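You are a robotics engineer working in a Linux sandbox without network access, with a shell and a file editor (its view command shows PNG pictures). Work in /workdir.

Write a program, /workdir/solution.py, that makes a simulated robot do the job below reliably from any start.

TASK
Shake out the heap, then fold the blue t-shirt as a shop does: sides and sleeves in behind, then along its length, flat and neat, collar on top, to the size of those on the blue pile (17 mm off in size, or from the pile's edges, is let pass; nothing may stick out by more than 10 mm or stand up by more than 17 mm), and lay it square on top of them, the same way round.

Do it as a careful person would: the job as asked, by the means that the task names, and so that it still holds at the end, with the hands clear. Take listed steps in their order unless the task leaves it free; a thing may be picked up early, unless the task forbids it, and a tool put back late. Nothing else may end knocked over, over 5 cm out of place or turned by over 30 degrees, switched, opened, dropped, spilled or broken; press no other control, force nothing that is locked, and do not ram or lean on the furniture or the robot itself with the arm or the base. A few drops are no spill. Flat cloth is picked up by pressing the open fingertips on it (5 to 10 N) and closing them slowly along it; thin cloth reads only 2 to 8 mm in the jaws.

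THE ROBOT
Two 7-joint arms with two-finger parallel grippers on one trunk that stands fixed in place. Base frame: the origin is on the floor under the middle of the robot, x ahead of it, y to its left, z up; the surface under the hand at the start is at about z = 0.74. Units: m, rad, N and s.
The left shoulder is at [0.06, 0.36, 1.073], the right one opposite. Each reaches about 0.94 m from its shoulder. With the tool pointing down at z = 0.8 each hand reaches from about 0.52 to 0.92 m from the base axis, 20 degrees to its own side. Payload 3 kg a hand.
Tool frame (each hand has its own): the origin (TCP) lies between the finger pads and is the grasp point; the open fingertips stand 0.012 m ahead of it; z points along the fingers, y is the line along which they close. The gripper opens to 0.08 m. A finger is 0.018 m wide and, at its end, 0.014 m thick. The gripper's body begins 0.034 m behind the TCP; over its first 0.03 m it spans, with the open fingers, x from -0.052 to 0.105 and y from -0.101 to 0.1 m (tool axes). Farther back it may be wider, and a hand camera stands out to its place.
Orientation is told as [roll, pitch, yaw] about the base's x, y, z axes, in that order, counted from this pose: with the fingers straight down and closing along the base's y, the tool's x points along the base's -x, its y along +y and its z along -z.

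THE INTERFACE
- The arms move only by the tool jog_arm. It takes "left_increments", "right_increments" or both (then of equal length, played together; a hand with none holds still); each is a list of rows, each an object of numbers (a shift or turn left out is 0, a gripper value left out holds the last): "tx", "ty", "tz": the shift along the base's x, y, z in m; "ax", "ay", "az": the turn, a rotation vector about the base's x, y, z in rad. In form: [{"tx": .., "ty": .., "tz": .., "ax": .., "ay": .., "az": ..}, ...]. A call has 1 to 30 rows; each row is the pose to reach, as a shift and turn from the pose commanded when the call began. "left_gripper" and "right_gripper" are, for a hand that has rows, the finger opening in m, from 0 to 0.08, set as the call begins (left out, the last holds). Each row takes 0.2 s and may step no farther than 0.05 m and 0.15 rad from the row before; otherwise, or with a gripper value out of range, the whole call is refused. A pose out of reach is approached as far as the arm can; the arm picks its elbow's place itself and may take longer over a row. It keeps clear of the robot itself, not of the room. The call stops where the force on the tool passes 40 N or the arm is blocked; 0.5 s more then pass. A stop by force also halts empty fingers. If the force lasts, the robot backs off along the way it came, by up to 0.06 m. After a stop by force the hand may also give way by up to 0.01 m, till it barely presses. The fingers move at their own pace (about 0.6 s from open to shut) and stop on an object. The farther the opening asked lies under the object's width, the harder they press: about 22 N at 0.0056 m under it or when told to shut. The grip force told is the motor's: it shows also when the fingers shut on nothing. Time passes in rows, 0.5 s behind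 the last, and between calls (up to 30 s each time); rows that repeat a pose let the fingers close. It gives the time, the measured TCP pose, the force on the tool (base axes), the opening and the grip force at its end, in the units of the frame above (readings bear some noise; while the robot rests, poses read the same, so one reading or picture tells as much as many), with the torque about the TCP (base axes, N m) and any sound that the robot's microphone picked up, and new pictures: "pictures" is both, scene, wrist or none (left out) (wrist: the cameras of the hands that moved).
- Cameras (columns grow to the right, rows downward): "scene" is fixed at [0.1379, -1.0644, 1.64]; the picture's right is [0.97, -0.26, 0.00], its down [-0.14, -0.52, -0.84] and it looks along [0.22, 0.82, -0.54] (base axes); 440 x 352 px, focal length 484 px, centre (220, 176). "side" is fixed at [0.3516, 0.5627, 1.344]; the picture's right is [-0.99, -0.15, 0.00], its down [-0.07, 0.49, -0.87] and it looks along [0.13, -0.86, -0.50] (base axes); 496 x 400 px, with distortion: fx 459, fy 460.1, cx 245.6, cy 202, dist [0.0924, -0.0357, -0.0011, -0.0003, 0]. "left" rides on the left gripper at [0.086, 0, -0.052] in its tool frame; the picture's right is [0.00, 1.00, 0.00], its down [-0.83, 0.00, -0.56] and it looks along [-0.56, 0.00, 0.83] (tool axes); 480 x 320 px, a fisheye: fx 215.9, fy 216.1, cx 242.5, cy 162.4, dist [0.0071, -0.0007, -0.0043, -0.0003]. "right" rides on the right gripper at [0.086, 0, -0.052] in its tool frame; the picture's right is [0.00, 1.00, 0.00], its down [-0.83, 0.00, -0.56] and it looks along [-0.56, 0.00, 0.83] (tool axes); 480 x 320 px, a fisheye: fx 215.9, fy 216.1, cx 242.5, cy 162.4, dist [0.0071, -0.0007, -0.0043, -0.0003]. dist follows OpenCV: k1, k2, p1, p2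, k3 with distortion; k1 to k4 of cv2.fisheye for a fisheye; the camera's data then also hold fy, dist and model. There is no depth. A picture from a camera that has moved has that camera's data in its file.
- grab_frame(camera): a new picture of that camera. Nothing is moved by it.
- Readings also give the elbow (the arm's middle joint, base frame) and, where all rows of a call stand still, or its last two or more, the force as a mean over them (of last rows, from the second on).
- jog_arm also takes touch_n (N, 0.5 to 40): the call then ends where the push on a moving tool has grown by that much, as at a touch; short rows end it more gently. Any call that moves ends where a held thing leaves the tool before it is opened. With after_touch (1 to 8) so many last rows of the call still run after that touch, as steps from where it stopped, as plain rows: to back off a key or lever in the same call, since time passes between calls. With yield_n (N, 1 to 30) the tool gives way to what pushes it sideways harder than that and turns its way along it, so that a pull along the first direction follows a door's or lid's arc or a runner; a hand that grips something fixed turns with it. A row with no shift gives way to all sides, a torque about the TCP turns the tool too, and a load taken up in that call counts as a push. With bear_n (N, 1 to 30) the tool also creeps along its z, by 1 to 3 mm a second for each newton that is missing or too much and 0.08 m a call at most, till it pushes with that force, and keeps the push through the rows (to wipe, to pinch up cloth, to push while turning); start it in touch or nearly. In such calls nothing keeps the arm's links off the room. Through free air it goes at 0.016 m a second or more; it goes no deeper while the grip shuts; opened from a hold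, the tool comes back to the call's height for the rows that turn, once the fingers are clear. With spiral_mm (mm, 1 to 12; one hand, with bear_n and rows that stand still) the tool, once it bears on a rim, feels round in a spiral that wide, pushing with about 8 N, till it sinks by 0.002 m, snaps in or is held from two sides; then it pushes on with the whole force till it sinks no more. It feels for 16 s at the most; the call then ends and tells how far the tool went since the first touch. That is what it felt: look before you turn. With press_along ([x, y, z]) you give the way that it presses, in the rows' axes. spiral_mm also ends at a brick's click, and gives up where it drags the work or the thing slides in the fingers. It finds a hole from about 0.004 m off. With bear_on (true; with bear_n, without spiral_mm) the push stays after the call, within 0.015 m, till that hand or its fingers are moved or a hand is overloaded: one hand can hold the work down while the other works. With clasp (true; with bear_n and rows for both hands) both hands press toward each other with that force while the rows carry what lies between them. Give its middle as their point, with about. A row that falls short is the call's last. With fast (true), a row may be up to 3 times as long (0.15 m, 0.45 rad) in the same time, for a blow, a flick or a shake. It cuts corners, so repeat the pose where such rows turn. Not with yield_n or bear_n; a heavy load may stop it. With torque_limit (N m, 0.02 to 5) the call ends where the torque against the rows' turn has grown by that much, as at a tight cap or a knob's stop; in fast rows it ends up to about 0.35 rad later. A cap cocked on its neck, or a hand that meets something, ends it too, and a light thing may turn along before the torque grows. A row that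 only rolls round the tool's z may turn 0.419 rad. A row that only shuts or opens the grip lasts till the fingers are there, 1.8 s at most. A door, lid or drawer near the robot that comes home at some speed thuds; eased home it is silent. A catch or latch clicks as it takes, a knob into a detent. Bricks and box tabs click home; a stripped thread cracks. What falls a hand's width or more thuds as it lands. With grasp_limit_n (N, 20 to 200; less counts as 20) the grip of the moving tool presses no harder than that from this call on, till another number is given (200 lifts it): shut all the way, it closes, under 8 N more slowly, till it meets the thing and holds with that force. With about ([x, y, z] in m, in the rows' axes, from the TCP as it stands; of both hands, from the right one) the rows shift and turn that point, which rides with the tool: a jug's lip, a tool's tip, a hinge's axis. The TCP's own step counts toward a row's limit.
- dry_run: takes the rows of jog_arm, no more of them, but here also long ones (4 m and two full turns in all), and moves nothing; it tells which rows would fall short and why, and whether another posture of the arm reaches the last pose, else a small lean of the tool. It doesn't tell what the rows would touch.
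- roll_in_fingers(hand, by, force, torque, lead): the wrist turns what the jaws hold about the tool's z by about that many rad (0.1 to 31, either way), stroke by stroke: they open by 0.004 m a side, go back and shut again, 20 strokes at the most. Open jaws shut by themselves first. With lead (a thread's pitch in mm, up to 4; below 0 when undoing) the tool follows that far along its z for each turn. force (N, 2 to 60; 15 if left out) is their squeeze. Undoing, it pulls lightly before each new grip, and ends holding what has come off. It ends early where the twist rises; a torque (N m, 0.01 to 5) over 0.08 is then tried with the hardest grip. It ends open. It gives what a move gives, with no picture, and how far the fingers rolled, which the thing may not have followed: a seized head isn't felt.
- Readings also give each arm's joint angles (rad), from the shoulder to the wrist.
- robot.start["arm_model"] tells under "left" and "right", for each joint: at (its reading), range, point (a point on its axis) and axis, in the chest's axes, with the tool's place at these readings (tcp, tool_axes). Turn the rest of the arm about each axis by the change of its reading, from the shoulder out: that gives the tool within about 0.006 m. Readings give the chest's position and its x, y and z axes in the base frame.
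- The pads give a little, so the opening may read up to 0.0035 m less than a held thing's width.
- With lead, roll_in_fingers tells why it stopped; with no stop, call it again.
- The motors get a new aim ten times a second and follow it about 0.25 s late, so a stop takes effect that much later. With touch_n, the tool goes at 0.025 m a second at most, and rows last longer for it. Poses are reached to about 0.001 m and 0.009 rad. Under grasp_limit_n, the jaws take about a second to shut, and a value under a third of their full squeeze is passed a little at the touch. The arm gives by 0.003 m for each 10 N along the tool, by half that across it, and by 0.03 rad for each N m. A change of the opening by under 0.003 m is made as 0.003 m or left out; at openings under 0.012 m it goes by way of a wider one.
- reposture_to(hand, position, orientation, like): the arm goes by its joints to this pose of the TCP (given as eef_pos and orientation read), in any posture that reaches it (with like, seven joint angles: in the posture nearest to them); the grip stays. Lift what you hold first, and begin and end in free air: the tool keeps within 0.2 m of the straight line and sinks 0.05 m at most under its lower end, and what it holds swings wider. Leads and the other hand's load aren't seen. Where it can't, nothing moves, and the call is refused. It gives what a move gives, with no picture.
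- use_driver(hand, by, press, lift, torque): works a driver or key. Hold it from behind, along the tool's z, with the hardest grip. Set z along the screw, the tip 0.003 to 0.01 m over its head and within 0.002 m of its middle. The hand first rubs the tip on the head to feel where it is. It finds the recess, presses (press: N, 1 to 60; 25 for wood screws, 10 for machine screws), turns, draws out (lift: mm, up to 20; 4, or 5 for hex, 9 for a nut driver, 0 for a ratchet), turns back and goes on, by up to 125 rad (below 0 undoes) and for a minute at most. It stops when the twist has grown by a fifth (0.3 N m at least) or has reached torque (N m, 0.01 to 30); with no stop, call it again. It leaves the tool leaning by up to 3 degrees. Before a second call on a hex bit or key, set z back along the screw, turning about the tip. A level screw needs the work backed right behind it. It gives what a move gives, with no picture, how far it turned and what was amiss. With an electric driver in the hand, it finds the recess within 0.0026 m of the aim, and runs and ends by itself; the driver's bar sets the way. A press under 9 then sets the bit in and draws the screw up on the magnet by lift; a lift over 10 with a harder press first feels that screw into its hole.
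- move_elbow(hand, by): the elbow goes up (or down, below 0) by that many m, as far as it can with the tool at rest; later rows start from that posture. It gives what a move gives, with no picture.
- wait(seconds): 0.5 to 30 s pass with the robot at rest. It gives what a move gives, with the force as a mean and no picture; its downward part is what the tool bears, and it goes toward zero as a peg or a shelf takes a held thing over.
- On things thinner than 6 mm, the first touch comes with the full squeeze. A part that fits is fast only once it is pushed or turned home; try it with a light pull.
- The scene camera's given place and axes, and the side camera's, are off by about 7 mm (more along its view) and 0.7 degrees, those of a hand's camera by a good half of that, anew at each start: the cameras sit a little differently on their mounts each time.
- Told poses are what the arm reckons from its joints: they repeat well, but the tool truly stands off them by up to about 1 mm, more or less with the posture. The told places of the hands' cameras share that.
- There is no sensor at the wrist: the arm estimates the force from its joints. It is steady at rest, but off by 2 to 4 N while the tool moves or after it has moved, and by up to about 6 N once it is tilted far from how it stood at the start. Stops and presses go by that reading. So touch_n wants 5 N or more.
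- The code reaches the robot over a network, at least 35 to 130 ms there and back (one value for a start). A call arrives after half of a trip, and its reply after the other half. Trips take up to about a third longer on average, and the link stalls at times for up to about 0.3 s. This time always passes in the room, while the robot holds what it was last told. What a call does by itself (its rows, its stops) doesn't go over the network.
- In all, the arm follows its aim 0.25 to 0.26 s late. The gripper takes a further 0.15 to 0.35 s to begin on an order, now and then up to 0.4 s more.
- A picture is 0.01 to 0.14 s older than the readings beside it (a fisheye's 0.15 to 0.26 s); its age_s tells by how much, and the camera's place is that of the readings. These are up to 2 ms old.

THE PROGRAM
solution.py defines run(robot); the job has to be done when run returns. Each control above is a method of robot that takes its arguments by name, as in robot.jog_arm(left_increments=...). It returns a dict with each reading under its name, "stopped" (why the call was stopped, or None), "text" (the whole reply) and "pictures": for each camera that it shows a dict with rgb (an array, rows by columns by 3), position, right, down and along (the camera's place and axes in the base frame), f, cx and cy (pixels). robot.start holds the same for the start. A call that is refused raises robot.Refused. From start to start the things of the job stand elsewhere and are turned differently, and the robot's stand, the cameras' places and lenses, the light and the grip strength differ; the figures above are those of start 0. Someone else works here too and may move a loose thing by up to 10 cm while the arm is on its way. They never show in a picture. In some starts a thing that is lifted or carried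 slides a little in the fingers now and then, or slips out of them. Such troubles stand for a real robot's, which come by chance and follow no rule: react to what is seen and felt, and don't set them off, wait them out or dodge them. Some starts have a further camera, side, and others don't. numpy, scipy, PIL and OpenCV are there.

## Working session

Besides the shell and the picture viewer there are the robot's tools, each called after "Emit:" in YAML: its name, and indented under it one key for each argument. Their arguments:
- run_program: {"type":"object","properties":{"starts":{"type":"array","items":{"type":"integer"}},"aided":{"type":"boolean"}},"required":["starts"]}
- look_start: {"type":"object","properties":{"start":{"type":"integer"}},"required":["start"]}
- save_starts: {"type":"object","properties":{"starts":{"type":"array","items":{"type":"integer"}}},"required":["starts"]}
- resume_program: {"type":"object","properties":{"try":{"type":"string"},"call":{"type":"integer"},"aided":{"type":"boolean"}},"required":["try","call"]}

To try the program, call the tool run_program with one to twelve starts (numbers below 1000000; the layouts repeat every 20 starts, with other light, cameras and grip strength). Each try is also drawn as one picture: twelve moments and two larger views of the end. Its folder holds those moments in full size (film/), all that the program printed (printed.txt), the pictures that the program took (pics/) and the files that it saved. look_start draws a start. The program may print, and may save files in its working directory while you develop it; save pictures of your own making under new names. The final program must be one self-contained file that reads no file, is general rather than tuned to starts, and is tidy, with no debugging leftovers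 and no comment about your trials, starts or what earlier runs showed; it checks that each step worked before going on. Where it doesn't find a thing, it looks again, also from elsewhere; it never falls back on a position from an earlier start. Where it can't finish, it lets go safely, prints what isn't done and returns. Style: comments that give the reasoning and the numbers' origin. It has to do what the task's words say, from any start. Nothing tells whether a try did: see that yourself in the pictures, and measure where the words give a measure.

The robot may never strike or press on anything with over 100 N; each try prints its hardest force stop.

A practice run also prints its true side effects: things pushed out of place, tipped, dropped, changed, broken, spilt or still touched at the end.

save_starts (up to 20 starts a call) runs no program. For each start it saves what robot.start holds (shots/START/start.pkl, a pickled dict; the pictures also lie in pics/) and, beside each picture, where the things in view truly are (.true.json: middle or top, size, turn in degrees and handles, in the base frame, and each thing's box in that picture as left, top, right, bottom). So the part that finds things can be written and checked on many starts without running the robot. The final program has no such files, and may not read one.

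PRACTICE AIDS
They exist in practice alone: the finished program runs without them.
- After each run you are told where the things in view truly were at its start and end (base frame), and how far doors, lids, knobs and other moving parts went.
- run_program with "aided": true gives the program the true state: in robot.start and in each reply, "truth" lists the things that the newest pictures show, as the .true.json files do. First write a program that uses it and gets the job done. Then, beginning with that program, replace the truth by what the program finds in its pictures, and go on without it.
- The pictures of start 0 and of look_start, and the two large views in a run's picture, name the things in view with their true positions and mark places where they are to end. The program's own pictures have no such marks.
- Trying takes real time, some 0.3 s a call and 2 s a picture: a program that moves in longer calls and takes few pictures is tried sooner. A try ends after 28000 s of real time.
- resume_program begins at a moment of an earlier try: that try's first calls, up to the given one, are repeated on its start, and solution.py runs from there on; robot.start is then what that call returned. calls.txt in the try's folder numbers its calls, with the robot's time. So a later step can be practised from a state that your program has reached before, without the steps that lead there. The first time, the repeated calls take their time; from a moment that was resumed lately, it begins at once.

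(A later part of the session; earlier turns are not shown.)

```bash
cd /workdir; sed -n 1,420p src/d_job.py
```

```text
# -------------------------------------------------------------------------------------- the job

CLEAR = TABLE + 0.19    # hands pass over the heap (0.13 m) and all other things at this height
FINGERTIP = 0.012       # the fingertips stand this far ahead of the TCP, from the task
DIAGONAL = 0.455        # a cuff and the other cuff, or the far hem corner, held this far apart are not yet taut
NARROW = -0.24          # the splay that keeps the wrists apart when the fingers are 0.15 m from each other
PATIENCE = 1300         # s, time for three tries; after that a poor fold is finished rather than undone


class Job:
    def __init__(self, robot):
        self.arms = Arms(robot)
        self.error = {hand: np.zeros(6) for hand in HANDS}     # of the cameras' mounts
        self.pile = self.table = None
        self.middle = 0.05      # y of the middle of the free stretch of table, till it has been seen
        self.twist = {}         # of each hand that shares the shirt, against the line between them
        self.missed = []        # places on the heap's rim where the jaws came up empty
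        self.laid = None        # the way that the hands went when they last laid the shirt down
        self.covered = False    # whether the shirt may be lying on the pile
        self.faults = []        # what was let pass, for want of time to begin anew

    def require(self, fine, fault):
        if fine:
            return
        if self.arms.state["time"] < PATIENCE:
            raise Setback(fault)
        self.faults.append(fault)

    # -------------------------------------------------------------------------------- looking

    def picture(self, hand):
        return self.arms.call("grab_frame", camera=hand)["pictures"][hand]

    def rise(self, hands=HANDS):
        low = [hand for hand in hands if self.arms.pose(hand)[2] < CLEAR - 0.02]
        if not low:
            return
        try:
            self.arms.dash(self.arms.level(low, CLEAR))
        except Setback:     # one arm is in the other's way, and each has room toward its own side
            self.arms.move({hand: self.arms.level([hand], CLEAR)[hand] + [0, 0.1 * SIDE[hand], 0, 0, 0, 0] for hand in low})

    @staticmethod
    def parked(hand):
        return pose_at((0.45, 0.42 * SIDE[hand]), 1.08)

    def go(self, goals, opening=0.08):
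        """Takes empty hands to poses well over the table, by way of their own sides if they get in each other's way."""
        self.rise(goals)
        try:
            self.arms.dash(goals, opening=opening, rest=1)
        except Setback:
            for hand in goals:
                try:
                    self.arms.dash({hand: np.r_[self.parked(hand)[:3], self.arms.pose(hand)[3:]]})
                except Setback:
                    pass    # the other hand may have to leave first
            for hand in goals:
                self.arms.straighten_elbow(hand, always=True)
            self.arms.dash({hand: self.parked(hand) for hand in goals}, goals, opening=opening, rest=1)

    def find_pile(self):
        """Looks for the emblem on top of the pile, from one place after another."""
        top = self.pile.top if self.pile else TABLE + 0.04      # two folded shirts, till it is measured
        places = [self.pile.emblem + [0.05, 0]] if self.pile else []
        for place in places + [(0.5, -0.33), (0.55, -0.5), (0.5, -0.1), (0.62, -0.3)]:
            self.go({"right": camera_over(place, 1.22), "left": self.parked("left")})
            picture = self.picture("right")
            emblem = View(picture, self.error["right"], top).emblem_near(place, 0.25)
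            if emblem is not None:
                return np.r_[emblem, top], picture
        raise GiveUp("the blue pile was not found")

    def calibrate(self):
        """Finds how the hand cameras truly sit, from the pile's emblem as seen from several sides.

        Their given places are some 4 mm and 0.4 degrees off, which is a third of all that the fold
        may miss by. The error turns with the hand while the emblem stays, so both can be solved for.
        """
        for _ in range(3):
            emblem, picture = self.find_pile()
            pictures = [("right", picture)]
            # Offset from the emblem, height, yaw and tilt: near and far, and from opposite sides.
            for hand, offset, z, yaw, tilt in (
                    ("right", (0.03, 0.0), 1.0, 0.0, 0.2), ("right", (0.15, -0.06), 1.1, 1.5, 0.3),
                    ("right", (0.1, -0.02), 1.0, 2.9, 0.6), ("right", (0.1, -0.02), 1.25, 2.9, 0.35),
                    ("left", (0.0, 0.28), 1.05, 0.0, 0.25), ("left", (0.0, 0.27), 1.03, -1.57, 0.9),
                    ("left", (0.05, 0.25), 1.1, -3.0, 0.4)):
                aside = pose_at((0.45, min(emblem[1] - 0.12, -0.42)), 1.08) if hand == "left" else self.parked("left")
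                if pictures[-1][0] != hand:
                    self.go({OTHER[hand]: aside})
                try:
                    self.go({hand: camera_over(emblem[:2] + offset, z, yaw, tilt)})
                except Setback:
                    pass    # a picture from where the hand got to serves as well
                pictures.append((hand, self.picture(hand)))

            sights = []
            for hand, picture in pictures:
                seen_at = View(picture, np.zeros(6), emblem[2]).emblem_near(emblem[:2], 0.15)
                if seen_at is not None:
                    sights.append((HANDS.index(hand), picture, project(picture, np.r_[seen_at, emblem[2]], np.zeros(6))))

            def misfit(unknowns):
                errors = unknowns[3:].reshape(2, 6)
                pixels = [project(picture, unknowns[:3], errors[index]) - pixel for index, picture, pixel in sights]
                # Each is weighed by its spread: 0.4 px, and 2.5 mm and 0.0045 rad about each axis.
                return np.r_[np.ravel(pixels) / 0.4, np.ravel(errors / np.repeat([0.0025, 0.0045], 3))]
            fit = least_squares(misfit, np.r_[emblem, np.zeros(12)], x_scale=0.003)
            # A worse fit than 2 px means that the pile was moved meanwhile.
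            if len(sights) >= 6 and np.abs(fit.fun[:-12]).max() < 5:
                self.error = dict(zip(HANDS, fit.x[3:].reshape(2, 6)))
                return fit.x[:3]
        raise GiveUp("the hand cameras could not be checked against the pile")

    def measure_pile(self, emblem):
        """From close above, where the top shirt hides the flanks of those beneath."""
        for _ in range(3):
            self.go({"right": camera_over(emblem[:2] + [0.03, 0], 1.08, tilt=0.2), "left": self.parked("left")})
            view = View(self.picture("right"), self.error["right"], emblem[2])
            seen_at = view.emblem_near(emblem[:2], 0.15)
            if seen_at is not None and np.linalg.norm(seen_at - emblem[:2]) < 0.02:
                self.pile = Pile(view, seen_at)
                return
            emblem = self.find_pile()[0] if seen_at is None else np.r_[seen_at, emblem[2]]
        raise Setback("the pile could not be measured")

    @property
    def width(self):
        """Of the folded shirt: midway between the top shirt's and that of the whole pile, which is 0.012 m more."""
        return self.pile.width + 0.005

    @property
    def strip_width(self):
        """With only its sides folded in; their rounded edges then flatten and spread by 0.007 m."""
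        return self.width - 0.007

    @property
    def length(self):
        """Of the folded shirt; the whole pile is 0.016 m longer than its top shirt shows."""
        return self.pile.length + 0.008

    def look(self):
        """Maps the table anew with both cameras, and from more places if the shirt is not all in view."""
        x = min(self.table.edge + 0.24, 0.53) if self.table else 0.5
        views = []
        for tilt, spread in ((0.28, 0.22), (0.6, 0.22), (0.1, 0.36)):
            self.go({hand: camera_over((x, self.middle + spread * SIDE[hand]), 1.22, tilt=tilt) for hand in HANDS})
            for hand in HANDS:
                self.arms.straighten_elbow(hand)
            pictures = {hand: self.picture(hand) for hand in HANDS}
            views += [View(pictures[hand], self.error[hand], TABLE + 0.003) for hand in HANDS]
            if len(views) == 2 and not self.covered:
                emblem = View(pictures["right"], self.error["right"], self.pile.top).emblem_near(self.pile.emblem, 0.13)
                if emblem is not None and np.linalg.norm(emblem - self.pile.emblem) > 0.005:
                    self.measure_pile(np.r_[emblem, self.pile.top])
                if self.table is None:
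                    continue    # the first map has to reach the wall
            self.table = Table(views, self.pile, self.table)
            if self.table.whole:
                break
        if self.table.shirt is None and not self.covered:
            raise Setback("the shirt was not found")

    def site(self):
        """The hem's frame for folding: collar at the table's front edge, where both hands reach all of the shirt."""
        room = [0.095, 0, 0, 0.05, 0, 0, 0]     # a hand needs more at the hem than along a cuff
        corners = np.c_[SHIRT, room + room[-2::-1]]
        between = (SHIRT + np.roll(SHIRT, 1, axis=0)) / 2
        x = self.table.edge + 0.035 + COLLAR_TIP[1]
        places = [Frame((x, y), (-1, 0)) for y in sorted(np.arange(-0.2, 0.2, 0.005), key=abs)]
        return self.table.best_place(places, np.vstack([corners, np.pad(between, ((0, 0), (0, 1)))]))

    # -------------------------------------------------------------------------------- handling

    def pinch_pose(self, hand, xy, yaw, opening, beside=None):
        """A pose with both fingertips on the table at xy, as near to this yaw and to upright as room and reach allow."""
        # The line of closing matters more than the camera's side.
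        choices = [(abs(np.sin(turn)) + 0.2 * abs(turn) + abs(pitch), turn, pitch)
                   for turn in np.radians(np.arange(-180, 180, 15)) for pitch in np.arange(-0.48, 0.5, 0.08)]
        for _, turn, pitch in sorted(choices):
            turned = unwound(hand, xy, yaw + turn)
            pose = pose_at(xy, TABLE + FINGERTIP, turned, pitch * heading(turned))
            if wrist_limited(hand, xy, turned) != turned or not NEAREST < wrist_distance(hand, pose) < FARTHEST:
                continue
            if self.table.has_room_for(pose, opening) and (beside is None or hands_gap(pose, beside) > 0.05):
                return pose
        raise Setback(f"no room for the {hand} hand at the cloth")

    def approach(self, poses, opening):
        """Brings hands over these poses, and an idle one out of their way."""
        goals = {hand: np.r_[pose[:2], CLEAR, pose[3:]] for hand, pose in poses.items()}
        goals.update({hand: self.parked(hand) for hand in HANDS if hand not in poses and not self.arms.holds(hand)})
        self.go(goals, opening)

    def press(self, poses, opening, thickness=0.0, force=7):
        """Presses the open fingertips on cloth of this thickness; 7 N is midway in the task's 5 to 10."""
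        self.approach(poses, opening)
        self.arms.move({hand: pose + [0, 0, thickness + 0.007, 0, 0, 0] for hand, pose in poses.items()})
        self.arms.follow({hand: [self.arms.pose(hand)] * 4 for hand in poses}, bear_n=force)

    def pinch(self, poses, opening, thickness=0.0):
        """Picks up flat cloth by closing the pressed fingertips along it."""
        arms = self.arms
        self.press(poses, opening, thickness)
        try:
            arms.stay(poses, opening=0, bear_n=7, grasp_limit_n=60)
        except Setback:     # a fingertip has caught on the bare table; the hand has eased off since
            arms.stay(poses, opening=0, grasp_limit_n=60)
        self.check_hold(poses)

    def check_hold(self, hands):
        for hand in hands:
            if not self.arms.holds(hand):
                raise Setback(f"the {hand} hand has no cloth in it")

    def pair_poses(self, left, right):
        """Poses for two corners with the cameras turned outward, so that the shirt will hang square between the jaws."""
        if arms_gap({"left": left, "right": right}) < 0.11:     # the robot keeps its arms about 0.09 m apart
            raise Setback("the arms would have to cross")
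        course = bearing(left - right) - QUARTER
        pose = self.pinch_pose("left", left, course - QUARTER, 0.035)
        return {"left": pose, "right": self.pinch_pose("right", right, course + QUARTER, 0.035, beside=pose)}

    def pinch_pair(self, pairs):
        """Takes the first of these pairs of tips, one for each hand, that can be got at; False if there is none."""
        shirt = thick_part(self.table.shirt)
        # A tip that lies against something can still be taken farther in.
        for pair, radii in itertools.product(pairs, ((0.028, 0.028), (0.028, 0.05), (0.05, 0.028), (0.07, 0.07))):
            try:
                poses = self.pair_poses(*(just_inside(shirt, pair[hand], radius) for hand, radius in zip(HANDS, radii)))
            except Setback:
                continue
            self.pinch(poses, 0.035)
            self.note_twist()
            return True
        return False

    def shared_hold(self):
        """Where both hands are, as [x, y, z, course, span]; the left hand is on the left of the course."""
        left, right = (self.arms.pose(hand)[:3] for hand in HANDS)
        return np.r_[(left + right) / 2, wrap(bearing(left - right) - QUARTER), np.linalg.norm((left - right)[:2])]

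    def note_twist(self):
        course = self.shared_hold()[3]
        self.twist = {hand: self.arms.pose(hand)[3] - course for hand in HANDS}

    def hold_poses(self, hold, splay=0.0):
        """Both hands' poses for a shared hold; splay points their fingers away from each other, or below 0 together."""
        poses = {}
        for hand in HANDS:
            outward = SIDE[hand] * leftward(heading(hold[3]))
            xy = hold[:2] + hold[4] / 2 * outward
            poses[hand] = pose_at(xy, hold[2], wrist_limited(hand, xy, hold[3] + self.twist[hand]), splay * outward)
        return poses

    def carry(self, *holds, splay=0.0, **options):
        """Moves both hands through shared holds, in legs short enough to keep the span while they turn."""
        waypoints, last = [], self.shared_hold()
        for hold in map(np.asarray, holds):
            legs = int(np.ceil(abs(hold[3] - last[3]) / 0.25 + 1e-9))
            waypoints += [self.hold_poses(last + (hold - last) * (leg + 1) / legs, splay) for leg in range(legs)]
            last = hold
        self.arms.move(*waypoints, **options)
        self.check_hold(HANDS)

    def shake(self, hands):
        up, down = self.arms.shifted(hands, (0, 0, 0)), self.arms.shifted(hands, (0, 0, -0.08))
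        self.arms.follow({hand: [down[hand], up[hand]] * 3 + [up[hand]] for hand in hands}, fast=True)
        self.check_hold(hands)

    def stretch(self, most):
        """Draws the hands apart to this span, or till the cloth between them is just straight; gives the span."""
        self.carry(np.r_[self.shared_hold()[:4], most], step=0.01, touch_n=6)
        if self.arms.state["stopped"]:      # at 6 N the knit and the arms have given 0.026 m
            self.carry(self.shared_hold() - [0, 0, 0, 0, 0.026])
        return self.shared_hold()[4]

    def release(self, hands, onward=(0, 0), lift=0.008):
        """Opens the jaws and strokes the pinched bit flat in the direction onward, then lifts off."""
        self.arms.stay(hands, opening=0.03)
        stroke = [(0.25, lift), (0.6, lift), (1, lift)] if np.any(onward) else []
        self.arms.move(*(self.arms.shifted(hands, np.r_[np.multiply(onward, share), up])
                         for share, up in stroke + [(1, 0.012), (1, 0.03), (1, 0.07)]))

    def let_go(self):
        """Puts down whatever is held, on the free part of the table, and opens the hands."""
        holding = [hand for hand in HANDS if self.arms.holds(hand) and self.arms.pose(hand)[2] > TABLE + 0.06]
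        try:
            if holding:
                idle = {hand: self.parked(hand) for hand in HANDS if hand not in holding}
                if idle:
                    self.go(idle)
                here = np.mean([self.arms.pose(hand)[:3] for hand in holding], axis=0)
                shift = np.r_[self.table.edge + 0.22, self.middle, max(here[2], TABLE + 0.4)] - here
                self.arms.move(self.arms.shifted(holding, shift * [0, 0, 1]), self.arms.shifted(holding, shift))
                self.arms.move(self.arms.level(holding, TABLE + 0.1))
        except Setback:
            pass    # then it is let go where it is
        self.arms.stay(HANDS, opening=0.04)
        self.rise()

    # --------------------------------------------------------------------------- shaking out

    def pinch_tip(self, choices):
        """Takes the first of these (hand, tip of the shirt) that there is room for; gives that hand."""
        shirt = thick_part(self.table.shirt)
        centre = MAP_XY[shirt].mean(axis=0)
        for hand, tip in sorted(choices, key=lambda choice: sum(np.linalg.norm(choice[1] - place) < 0.04
                                                                for place in self.missed)):
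            try:
                pose = self.pinch_pose(hand, just_inside(shirt, tip), bearing(centre - tip), 0.045)
            except Setback:
                continue
            self.missed.append(tip)
            self.pinch({hand: pose}, 0.045)
            self.missed.pop()
            return hand
        raise Setback("no edge of the shirt can be reached")

    def pinch_off_pile(self):
        """Takes a shirt that lies wholly on the pile by its middle; gives the hand that has it."""
        place = self.pile.origin
        self.pinch({"right": pose_at(place, self.pile.top + FINGERTIP, unwound("right", place, 0))}, 0.045, 0.02)
        self.arms.move(self.arms.level(["right"], TABLE + 0.5))     # straight up, so as not to drag the pile
        return "right"

    def trail(self, hand):
        """Shakes the shirt from one hand and draws it down along the table like a rope, lowest point first."""
        x, side = self.table.edge + 0.2, SIDE[hand]
        start, end = (x, self.middle - 0.17 * side), (x, self.middle + 0.24 * side)
        self.go({OTHER[hand]: pose_at((0.4, -0.52 * side), 1.1)})
        here = self.arms.pose(hand)
        # No point of the shirt is farther than 0.52 m from another.
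        self.arms.move({hand: pose_at(here, max(here[2], TABLE + 0.3), here[3])},
                       {hand: pose_at(start, TABLE + 0.55, -side * QUARTER)}, step=0.045, turn=0.14)
        self.shake([hand])
        self.arms.move({hand: pose_at(end, TABLE + 0.13, -side * QUARTER, (0, -0.25 * side))}, step=0.045)
        self.check_hold([hand])

    def pinch_far_end(self, hand):
        """Takes the end of the trailed shirt that is farthest from the other hand: a hem corner or a cuff."""
        holder = self.arms.pose(OTHER[hand])
        for x in (holder[0] + 0.04, holder[0] + 0.12):
            self.go({hand: camera_over((x, self.middle + 0.18 * SIDE[hand]), 1.15)})
            shirt = shirt_in([View(self.picture(hand), self.error[hand], TABLE + 0.005)], self.pile)
            if shirt is not None:
                rim = outline(shirt)
                rim = rim[SIDE[hand] * (rim[:, 1] - holder[1]) > 0.12]
                if len(rim):
                    tip = rim[np.argmax(np.linalg.norm(rim - holder[:2], axis=1))]
                    pose = self.pinch_pose(hand, just_inside(shirt, tip), bearing(holder[:2] - tip), 0.045, holder)
                    return self.pinch({hand: pose}, 0.045)
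        raise Setback("the end of the trailed shirt was not found")

    def hang(self, span):
        """Lifts the shirt in both hands and shakes it, so high that it would swing over all things if one lost it."""
        hold = self.shared_hold()
        low = np.r_[hold[:2], max(hold[2], TABLE + 0.1), hold[3], min(hold[4], span)]
        half = np.r_[(hold[:2] + [self.table.edge + 0.14, self.middle]) / 2, TABLE + 0.27, hold[3] / 3, low[4]]
        self.carry(low, half, np.r_[self.table.edge + 0.12, self.middle, TABLE + 0.6, 0, low[4]], step=0.045)
        self.shake(HANDS)

    def lay(self, end, span, length):
        """Draws the hanging shirt down along a 45 degree slope, so that this length of it lies flat behind the hands.

        The hands finish at the frame end, heading along it. The last 0.04 m are level, which pulls
        out any slack. Low as they then are, the hands may have to splay to keep their cameras over
        other things; past 0.3 rad the wrists would meet.
        """
        course = bearing(end.along)
        for height, splay in itertools.product((0.022, 0.032, 0.045, 0.065), (0, 0.15, 0.3)):
            holds = [np.r_[end.at(0, v), TABLE + height, course, span] for v in (-0.04, 0)]
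            if all(self.table.has_room_for(within_reach(hand, pose), 0.03)
                   for hold in holds for hand, pose in self.hold_poses(hold, splay).items()):
                break
        self.carry(np.r_[end.at(0, height - length - 0.04), TABLE + length, course, span], splay=splay, rest=2)
        self.carry(*holds, splay=splay, step=0.03)
        self.release(HANDS, 0.02 * end.along, lift=0.004)
        self.laid = end.along

    def shake_out(self, corners=()):
        """From any tangle to the shirt laid out double along its diagonal.

        The lowest point of a hanging shirt is a hem corner or a cuff, and hung from that, the
        lowest is the cuff or corner opposite. Where corners are known, as (hand, tip), it begins
        with one; each side of the shirt then stays with its hand from here to the folding site.
        """
        shirt = self.table.shirt
        hand = self.pinch_off_pile() if shirt is None else self.pinch_tip([*corners, *rim_tips(shirt)])
        for turn in range(1 if corners else 0, 5):
            self.trail(hand)
            self.covered = False
            hand = OTHER[hand]
            self.pinch_far_end(hand)
            self.note_twist()
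            if turn > 0:
                self.hang(0.33)
                span = self.stretch(DIAGONAL)
                if span > 0.4 or turn == 4:     # no nearer pair of corners spans that much
                    break
            self.arms.stay([OTHER[hand]], opening=0.06)
            self.arms.move(self.arms.shifted([OTHER[hand]], (0, -0.05 * SIDE[hand], 0.05)))
        self.shake(HANDS)
        # Either end may be the cuff; the other cuff then lies 0.31 m behind the line, off its middle.
        shape = [(side * u, v, room) for side in (1, -1)
                 for u, v, room in ((0.25, 0, 0.06), (0.11, -0.31, 0.07), (0.2, -0.15, 0))]
        places = [Frame((self.table.edge + x, self.middle + y), heading(course))
                  for course in (0, 0.2, -0.2, 0.4, -0.4, 0.55, -0.55) for x in (0.36, 0.38, 0.4, 0.34)
                  for y in np.arange(-0.08, 0.08, 0.01)]
        self.lay(self.table.best_place(places, shape), span, 0.31)

    def lay_by_cuffs(self, pairs):
        """Hangs the shirt by its cuffs, which opens it, and lays it down with the hem toward the robot."""
        if not self.pinch_pair(pairs):
            return False
        self.hang(0.40)
        span = self.stretch(DIAGONAL)
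        # It hangs only as far as the cuffs are from the hem; a lesser span means that it is held otherwise.
```

```bash
cd /workdir; sed -n '421,$p' src/d_job.py; cat dev/hook.py dev/x3.py dev/build.sh dev/sum.sh
```

```text
        self.lay(Frame((min(self.table.edge + 0.43, 0.72), self.middle), (1, 0)), span, 0.34 if span > 0.4 else 0.38)
        return True

    def turn_over(self, corners):
        """Hangs a shirt that lies face up by its hem corners and lays it face down on the folding site.

        As it is lifted, its sleeves droop toward its back. So they end on top if they curl, where
        they can be swept open; without the turn they would end underneath, out of reach.
        """
        if not self.pinch_pair([corners]):
            return False
        self.hang(0.29)
        span = self.stretch(0.302)      # the hem's width, less what lies beyond the fingers
        self.lay(Frame(self.site().origin - [0.015, 0], (1, 0)), span, 0.41)
        return True

    @staticmethod
    def hand_for(frame, side):
        return "left" if side * frame.across[1] > 0 else "right"

    def open_sleeve(self, frame, side):
        """Sweeps outward just over a sleeve, which unrolls its end if that has curled over onto it."""
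        hand, start = self.hand_for(frame, side), frame.at(side * 0.12, 0.325)
        course = unit(side * frame.across - 0.45 * frame.along)     # square to the line that a sleeve curls along
        for length in (0.11, 0.09, 0.07):
            try:    # the room is checked 0.015 m farther out, for the cloth that the fingers push along
                pose = self.pinch_pose(hand, start + (length + 0.015) * course, bearing(-course), 0.025)
            except Setback:
                continue
            begin, end = (np.r_[start + run * course, pose[2] + 0.008, pose[3:]] for run in (0, length))
            self.approach({hand: begin}, 0.025)
            self.arms.move({hand: begin})
            self.arms.move({hand: end}, {hand: end + [0, 0, 0.04, 0, 0, 0]}, step=0.015)
            return

    def flat_frame(self, frame):
        """The frame of the open shirt, if its body lies flat on the folding site."""
        frame, misfit = settle(self.table.shirt, frame, firm_edges({}))
        site = self.site()
        on_site = np.linalg.norm(frame.at(0, 0.2) - site.at(0, 0.2)) < 0.05 and frame.along @ site.along > 0.97
        flat = np.percentile(np.abs(misfit), 90) < 0.008 and np.abs(misfit).max() < 0.02
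        return frame if on_site and flat else None

    def make_ready(self, frame):
        """Opens the sleeves of a shirt that lies face down; gives its frame if it can then be folded as it lies."""
        # A tip that stays turned in by up to 0.03 m is no thicker than the pinch leaves it anyway.
        for sweeps_left, turned_in in ((2, 0.012), (1, 0.028), (0, 0.028)):
            frame = self.flat_frame(frame)
            if frame is None:
                break
            curled = [side for side in (1, -1)
                      if abs(frame.local(cuff_tip(self.table.shirt, frame, side))[0]) < CUFF_TIP[0] - turned_in]
            if not curled:
                return frame
            if sweeps_left:
                for side in curled:
                    self.open_sleeve(frame, side)
                self.look()
        return None

    def spread_out(self):
        """Works on the shirt till it lies open and face down on the folding site; gives its frame there.

        It goes from a heap to doubled, to open and face up, to face down; after each step it is
        looked at, and the next is chosen from how it lies.
        """
        lays_left, setbacks = 0, 0
        for _ in range(24):
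            try:
                self.look()
                self.middle = self.site().origin[1]
                shirt, corners, pairs = self.table.shirt, [], []
                hem = None if shirt is None else find_hem(shirt)
                face_up = hem and shows_front(shirt, self.table.white, hem)
                if hem:
                    frame = None if face_up else self.make_ready(hem)
                    if frame:
                        return frame
                    corners = [sided_tips(self.table.shirt, hem, face_up, tip_of) for tip_of in (hem_corner, cuff_tip)]
                    pairs = corners[1:]
                elif lays_left and shirt is not None and area(shirt) > 0.05:    # a heap covers 0.03 m^2
                    pairs = loose_pairs(shirt, self.laid)
                if setbacks < 2 and (face_up and self.turn_over(corners[0]) or lays_left and self.lay_by_cuffs(pairs)):
                    lays_left = max(lays_left - 1, 0)
                else:
                    self.shake_out([choice for tips in corners for choice in sorted(
                        tips.items(), key=lambda choice: np.linalg.norm(from_shoulder(*choice)))])
                    lays_left = 4
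                setbacks = 0
            except Setback:
                setbacks += 1
                self.let_go()
        raise GiveUp("the shirt could not be spread out")

    # ------------------------------------------------------------------------------- folding

    def track(self, frame, folds):
        """Looks again, and gives the frame of the partly folded shirt as it lies now."""
        self.look()
        frame, misfit = settle(self.table.shirt, frame, firm_edges(folds))
        if np.median(np.abs(misfit)) > 0.008:
            raise Setback("the shirt no longer lies as it was folded")
        return frame

    def arc(self, ends):
        """Takes pinched cloth over to the poses ends, on half an ellipse: low, so that the rest stays lying."""
        angles = np.linspace(0, np.pi, 17)[1:]
        paths = {}
        for hand, end in ends.items():
            start = self.arms.pose(hand)
            rise = 0.3 * np.linalg.norm((end - start)[:2])
            paths[hand] = [start + (end - start) * (1 - np.cos(angle)) / 2 + [0, 0, rise * np.sin(angle), 0, 0, 0]
                           for angle in angles]
        self.arms.follow(paths)
        self.check_hold(ends)

    def square_pinch(self, frame, side, place):
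        """A pose at place that closes square to the side folds, within 37 degrees; None if there is no room for one.

        A ridge that is pinched up across the fold would be too stiff to turn over.
        """
        yaw = bearing(-frame.along)
        with suppress(Setback):
            pose = self.pinch_pose(self.hand_for(frame, side), place, yaw, 0.03)
            return pose if abs(np.sin(pose[3] - yaw)) < 0.6 else None

    def push_in(self, frame, side):
        """Slides a sleeve inward under the fingertips if a hand has no room at its cuff; False if it has."""
        shirt, hand, inward = self.table.shirt, self.hand_for(frame, side), -side * frame.across
        tip = cuff_tip(shirt, frame, side)
        for way in np.arange(0, 0.065, 0.008):
            if self.square_pinch(frame, side, just_inside(shirt, tip) + way * inward) is not None:
                break
        if way == 0:
            return False
        pose = self.pinch_pose(hand, just_inside(shirt, tip, 0.08), bearing(-inward), 0.025)
        self.press({hand: pose}, 0.025, force=5)
        self.arms.move(self.arms.shifted([hand], np.r_[(way + 0.008) * inward, 0]), step=0.015, rest=1, bear_n=5)
        self.arms.move(self.arms.shifted([hand], (0, 0, 0.07)))
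        return True

    def fold_over(self, frame, tip, home, line, height):
        """Takes a tip of the cloth, which lay at home (u, v) when flat, to its mirror image in the line at u = line.

        It is also pulled 0.012 m toward the collar, which keeps the side seam taut and so the fold straight.
        """
        side = np.sign(home[0])
        hand = self.hand_for(frame, side)
        for radius in np.arange(0.028, 0.125, 0.012):   # farther in, if there is no room at the tip
            pose = self.square_pinch(frame, side, just_inside(self.table.shirt, tip, radius))
            if pose is not None:
                break
        else:
            raise Setback("no room for a hand at the shirt's side")
        self.pinch({hand: pose}, 0.03)
        u, v = frame.local(frame.at(*home) + pose[:2] - tip)
        self.arc({hand: pose_at(frame.at(2 * side * line - u, v + 0.012), TABLE + height, pose[3])})
        self.release([hand], -0.015 * side * frame.across)

    def fold_side(self, frame, side, folds):
        """Folds in one side, by its hem corner and then by its sleeve; gives the shirt's frame after that.

        The pinch takes up cloth, which brings the fold 0.012 m inside the line that the hand is
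        mirrored in, and 0.02 m at the hem. That is left a little narrower, to hide under the collar half.
        """
        goal, height = self.strip_width / 2, 0.033
        if folds:   # the second fold makes up for what the first has missed by, and ends on top of its sleeve
            goal -= np.clip(np.median(folds[-side][COLLAR_HALF]) - goal, -0.01, 0.01)
            height += 0.006
        folds[side] = None
        corner, cuff = hem_corner(self.table.shirt, frame, side), frame.local(cuff_tip(self.table.shirt, frame, side))
        self.fold_over(frame, corner, frame.local(corner), goal + 0.011, 0.028)
        frame = self.track(frame, folds)
        if self.push_in(frame, side):
            frame = self.track(frame, folds)
        self.fold_over(frame, cuff_tip(self.table.shirt, frame, side), cuff, goal + 0.012, height)
        frame = self.track(frame, folds)
        folds[side] = flank(self.table.shirt, frame, side, STATIONS)
        return frame

    def fold_sides(self, frame):
        """Folds both sides onto the back; gives the frame of the strip's middle line, and its width."""
        folds = {}
        for side in (1, -1):
            frame = self.fold_side(frame, side, folds)
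        axis, flanks = strip_axis(self.table.shirt, frame)
        width = np.median(flanks.sum(axis=0)[COLLAR_HALF])
        self.require(abs(width - self.strip_width) < 0.014, "the shirt is not folded to the pile's width")
        self.require(flanks.max() < width / 2 + 0.012, "a side of the shirt is not folded straight")
        return axis, width

    def pinch_across(self, middle, course, width, thickness):
        """Takes the folded shirt with both hands near its two sides, the jaws closing along its length."""
        self.twist = {hand: -SIDE[hand] * QUARTER for hand in HANDS}
        span = max(width - 0.032, 0.15)     # any nearer, and the wrists would meet
        self.pinch(self.hold_poses(np.r_[middle, TABLE + FINGERTIP, course, span], -0.1), 0.04, thickness)
        return span

    def fold_length(self, frame, width):
        """Takes the strip by the shoulders and lays its collar half over the hem half."""
        course = bearing(-frame.along)
        span = self.pinch_across(frame.at(0, SHOULDER_TOP[1]), course, width, 0.005)
        line = COLLAR_TIP[1] - self.length + 0.005      # the fold comes 0.01 m nearer the hem, and takes up 0.005 m
        self.arc(self.hold_poses(np.r_[frame.at(0, 2 * line - SHOULDER_TOP[1]), TABLE + 0.04, course, span], NARROW))
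        self.release(HANDS, -0.02 * frame.along)

    # ------------------------------------------------------------------------------ stacking

    def inspect_packet(self, frame):
        """Checks the folded shirt; gives the frame at the middle of its fold, pointing to the collar, and its width."""
        self.look()
        rim = outline(self.table.shirt)
        u, v = frame.local(rim)
        edge = (np.abs(u) < 0.065) & (v > 0.12)
        if not edge.any() or v.max() > 0.26:
            raise Setback("the shirt is not folded along its length")
        slope, offset = np.polyfit(u[edge], v[edge], 1)
        fold = Frame(frame.at(0, offset), slope * frame.across - frame.along)
        left, right = (flank(self.table.shirt, fold, side, (0.03, 0.05, 0.07)).mean() for side in (1, -1))
        fold = Frame(fold.at((left - right) / 2, 0), fold.along)

        if area(self.table.white & self.table.shirt) < 0.002:   # a third of the emblem
            raise Setback("the folded shirt does not show its front")
        # The collar lies rumpled till the shirt has hung once more, so the length is taken from where the fold is.
        self.require(abs(COLLAR_TIP[1] - 0.005 - offset - self.length) < 0.015, "the shirt is not folded to the pile's length")
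        self.require(np.ptp(fold.local(rim)[0]) < self.width + 0.035, "something sticks out of the folded shirt")
        return fold, left + right

    def emblem_on_pile(self, height):
        """A view by the right hand's camera at this height over the pile, and the emblem in it or None."""
        view = View(self.picture("right"), self.error["right"], self.pile.top + height)
        return view, view.emblem_near(self.pile.emblem, 0.13)

    def stack(self, fold, width):
        """Lifts the packet by its fold, so that both halves hang straight, and lays it on the pile collar first."""
        self.measure_pile(np.r_[self.pile.emblem, self.pile.top])
        span = self.pinch_across(fold.at(0, 0.017), bearing(fold.along), width, 0.007)
        start = self.shared_hold()
        self.carry(*(start + np.r_[0.17 * (1 - np.cos(angle)) * fold.along, 0.3 * np.sin(angle), 0, 0]
                     for angle in np.linspace(0, QUARTER, 8)[1:]), splay=NARROW, step=0.03)

        def hold(v, height):    # the pile's ridges stand 0.006 m over its emblem
            return np.r_[self.pile.at(0, v), self.pile.top + 0.006 + height, bearing(self.pile.along), span]
        self.covered, self.laid = True, None
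        self.carry(hold(0.135, 0.28), hold(0.135, 0.24), splay=NARROW, step=0.03, rest=4)
        emblem = self.emblem_on_pile(0)[1]
        if emblem is not None and np.linalg.norm(emblem - self.pile.emblem) > 0.012:
            self.covered = False
            raise Setback("the pile has been moved")
        # The collar, 0.22 m under the hands, lands a little beyond its place and is drawn back to it,
        # which leaves no slack. The fold comes to lie 0.02 m behind the fingers.
        self.carry(hold(0.02 - self.length / 2, 0.03), splay=NARROW, step=0.02)
        self.release(HANDS)

    def inspect_stack(self):
        """Checks from above that the shirt lies on the pile like the one under it."""
        pile = self.pile
        self.go({"right": camera_over(pile.origin, 1.12, tilt=0.2), "left": self.parked("left")})
        view, emblem = self.emblem_on_pile(0.02)
        self.require(emblem is not None and np.linalg.norm(emblem - pile.emblem) < 0.035,
                     "the shirt does not lie on the pile with its front in place")
        cloth = blobs(view.cloth & (np.linalg.norm(MAP_XY - pile.origin, axis=-1) < 0.22), 0)
        u, v = pile.local(outline(cloth[0])) if cloth else (np.inf, np.inf)
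        self.require(max(np.max(np.abs(u)) - self.width / 2, np.max(np.abs(v)) - self.length / 2) < 0.02,
                     "the shirt stands out over the pile's edge")

    def do(self):
        """Any step that goes wrong leaves the shirt on the table, and the job begins anew from there."""
        self.measure_pile(self.calibrate())
        for _ in range(5):
            try:
                frame, width = self.fold_sides(self.spread_out())
                self.fold_length(frame, width)
                self.stack(*self.inspect_packet(frame))
                return self.inspect_stack()
            except Setback as setback:
                print(f"Beginning anew: {setback}.")
                self.faults.clear()
                self.let_go()
        raise GiveUp("no fold came out right")


def run(robot):
    job = Job(robot)
    try:
        job.do()
        print("Not fully done: " + "; ".join(job.faults) + "." if job.faults else "The shirt lies folded on the pile.")
    except (Setback, GiveUp) as reason:
        print(f"Not done: the shirt is not folded on the pile, because {reason}.")
        with suppress(Setback):
            job.let_go()
    with suppress(Setback):
        job.go({hand: job.parked(hand) for hand in HANDS})


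# ---- development logging (not part of the final program)
import time as _time, json as _json
_LOG = open('log.txt', 'w'); _T0 = _time.time(); _N = [0]
def log(*a): print(*a, file=_LOG, flush=True)
_call = Arms.call
def _logged(self, name, **kw):
    try: res = _call(self, name, **kw)
    except Setback as e:
        _N[0] += 1; log(f'[{_N[0]}] REFUSED', e); raise
    _N[0] += 1; s = self.state
    import sys
    f = sys._getframe(1); chain = []
    while f is not None and len(chain) < 8:
        if f.f_code.co_name not in ('follow', 'move', 'dash', 'stay', 'run', '<module>', '<dictcomp>', 'wrapper'): chain.append(f.f_code.co_name)
        if f.f_code.co_name == 'run': break
        f = f.f_back
    if name == 'grab_frame': log(f"[{_N[0]}] snap {kw['camera']} {'<'.join(chain[:3])}")
    else:
        log(f"[{_N[0]}] {'<'.join(chain[:3])} {name if name != 'jog_arm' else ''} t={s['time']} real={_time.time()-_T0:.0f}", *[f"{h[0].upper()}{np.round(self.pose(h), 3).tolist()} w={s[h+'_width']} F={s[h+'_contact_force']}" for h in HANDS if h + '_increments' in kw or kw.get('hand') == h], 'STOP ' + str(res['stopped']) if res.get('stopped') else '')
        extra = [l for l in res['text'].split('\n') if l and not l.startswith(('time', 'left_', 'right_', 'chest', 'pictures', 'truth', 'left joints', 'right joints', 'stops so'))]
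        if extra: log('      TEXT', extra)
        log('      Q', s['left_joint angles'], s['right_joint angles'])
    t = res.get('truth')
    if t and name == 'grab_frame':
        for o in (t['things'] if isinstance(t, dict) else t):
            if 't-shirt' in o['name']: log('   TRUTH', _json.dumps({k: v for k, v in o.items() if k != 'box'}))
    return res
Arms.call = _logged
def overlay(job, tag='', pts=()):
    try:
        T = job.table; V = T._views
        near = np.argmin([np.abs(MAP_XY[..., 1] - v.eye[1]) + 9 * ~v.seen + 1e-3 * i for i, v in enumerate(V)], axis=0)
        im = np.clip(np.take_along_axis(np.stack([v.colour for v in V]), near[None, ..., None], 0)[0], 0, 255).astype(np.uint8)[..., ::-1].copy()
        np.savez_compressed('map_%03d.npz' % _N[0], im=im, shirt=T.shirt if T.shirt is not None else T.things & False, things=T.things, white=T.white, edge=T.edge, middle=job.middle)
    except Exception as e: log('overlay failed', e)
_tinit = Table.__init__
def _tinit2(self, views, *a): self._views = views; _tinit(self, views, *a)
Table.__init__ = _tinit2
class OutOfTime(Exception): pass
_LIMIT = [3000]
def mm(a): return np.round(1000 * np.asarray(a, float)).astype(int).tolist()
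def _wrap(name):
    f = getattr(Job, name)
    def wrapper(self, *a, **k):
        if name in ('shake_out', 'lay_by_cuffs', 'turn_over') and _time.time() - _T0 > _LIMIT[0]: raise OutOfTime
        if name not in ('look', 'flat_frame', 'track', 'stretch', 'inspect_packet', 'fold_over', 'require', 'emblem_on_pile'): log(f'>>> {name} at call {_N[0]} t={self.arms.state["time"]}', *(['sided'] if name == 'shake_out' and a and a[0] else [a[1]] if name in ('open_sleeve', 'push_in') else []))
        try: r = f(self, *a, **k)
        except Setback as e:
            log(f'!!! {name} at call {_N[0]}: {e}'); raise
        if name == 'look': overlay(self); log(f'=== look at call {_N[0]} area={0 if self.table.shirt is None else area(self.table.shirt):.4f}')
        if name == 'calibrate': log('    ERROR', _json.dumps({h: e.round(5).tolist() for h, e in self.error.items()}))
        if name == 'fold_sides': log('    STRIP', mm(r[0].origin), 'width', mm(r[1]), mm(strip_axis(self.table.shirt, r[0])[1].sum(0)))
        if name == 'fold_over': log('    OVER tip', mm(a[0].local(a[1])), 'home', mm(a[2]), 'line', mm(a[3]), 'end', mm(a[0].local(self.arms.pose(self.hand_for(a[0], np.sign(a[2][0])))[:2])), 'yaw off', round(float(np.degrees(wrap(self.arms.pose(self.hand_for(a[0], np.sign(a[2][0])))[3] - bearing(-a[0].along))))))
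        if name == 'stretch': log(f'    -> span {r:.3f}')
        if name == 'measure_pile': log('    PILE', _json.dumps({k: np.round(v, 4).tolist() for k, v in vars(self.pile).items()}))
        if name == 'flat_frame':
            fr, mis = settle(self.table.shirt, a[0], firm_edges({})); log('    -> flat' if r else '    -> notflat', round(np.degrees(wrap(bearing(fr.along) - np.pi))), mm([np.percentile(abs(mis), 90), abs(mis).max()]), mm([abs(fr.local(cuff_tip(self.table.shirt, fr, s))[0]) for s in (1, -1)]), 'hem', mm([fr.local(hem_corner(self.table.shirt, fr, s))[1] for s in (1, -1)]))
        if name in ('turn_over', 'lay_by_cuffs') and not r: log('    -> no pair')
        if name in ('track', 'spread_out'):
            log('    FRAME', _N[0], mm(r.origin), round(np.degrees(wrap(bearing(r.along) - np.pi)), 1), list(a[1]) if a else '')
            for s in (1, -1): log('    FLANK', s, mm(flank(self.table.shirt, r, s, np.arange(0.01, 0.41, 0.03))))
        if name == 'require' and not a[0]: log('!!! fault', a[1])
        if name == 'emblem_on_pile':
            log('    EMBLEM', a[0], None if r[1] is None else mm(self.pile.local(r[1])), mm(self.pile.local(self.pile.emblem)))
            if a[0]:
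                u, v = self.pile.local(outline(blobs(r[0].cloth & (np.linalg.norm(MAP_XY - self.pile.origin, axis=-1) < 0.22), 0)[0])); log('    ONPILE', mm([u.min(), u.max(), v.min(), v.max()]))
        if name == 'inspect_packet':
            u, v = r[0].local(outline(self.table.shirt)); log('    PACKET', mm([u.min(), u.max(), v.min(), v.max()]))
        if name == 'inspect_packet': log('    FOLD', mm(r[0].origin), round(np.degrees(bearing(r[0].along)), 1), 'width', mm(r[1]), 'at v', mm(a[0].local(r[0].origin)))
        return r
    setattr(Job, name, wrapper)
for _n in 'look flat_frame track stretch measure_pile calibrate shake_out spread_out lay_by_cuffs turn_over let_go fold_sides fold_side fold_length inspect_packet require emblem_on_pile inspect_stack stack open_sleeve push_in fold_over'.split():
    if hasattr(Job, _n): _wrap(_n)
_shows = shows_front
def shows_front(shirt, white, hem):
    r = _shows(shirt, white, hem); log('    -> ' + ('U' if r else 'D'), round(np.degrees(bearing(hem.along)))); return r

def views(job, tag):
    p = job.pile; log('VIEWS', tag, _N[0])
    job.picture('right')
    job.go({'right': pose_at((0.45, -0.5), 1.1)})
    job.go({'left': camera_over(p.origin + [0.0, 0.33], 0.93, -QUARTER, 1.25)}); job.picture('left')
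    job.go({'left': job.parked('left')})

PATIENCE = 0
def run(robot):
    job = Job(robot)
    try:
        job.do(); views(job, 'laid')
    except OutOfTime: log('!!! out of time')
    except (Setback, GiveUp) as e: log('!!! gave up', e)
#!/bin/bash
cd /workdir; cat src/*.py > /tmp/core.py; cat src/*.py dev/hook.py "$@" > solution.py; python3 -m pyflakes solution.py 2>/dev/null | head
#!/bin/bash
r=$1; shift
for s in "$@"; do echo -n "s$s: "; grep -E '^(>>>|!!!|    -> )' /workdir/runs/${r}_start$s/log.txt | grep -vE 'calibrate|measure_pile|spread_out|let_go' | sed -e 's/at call //' -e 's/ t=.*//' -e "s/'it is //g; s/'//g; s/lay_by_//; s/a sleeve is turned in/sleeve/; s/off the site/off/" | cut -c1-90 | tr '\n' '|' | sed -e 's/>>> //g' -e 's/  */ /g' -e 's/ -> //g'; grep -oE 't=[0-9.]+ real=[0-9]+' /workdir/runs/${r}_start$s/log.txt | tail -1; done
```

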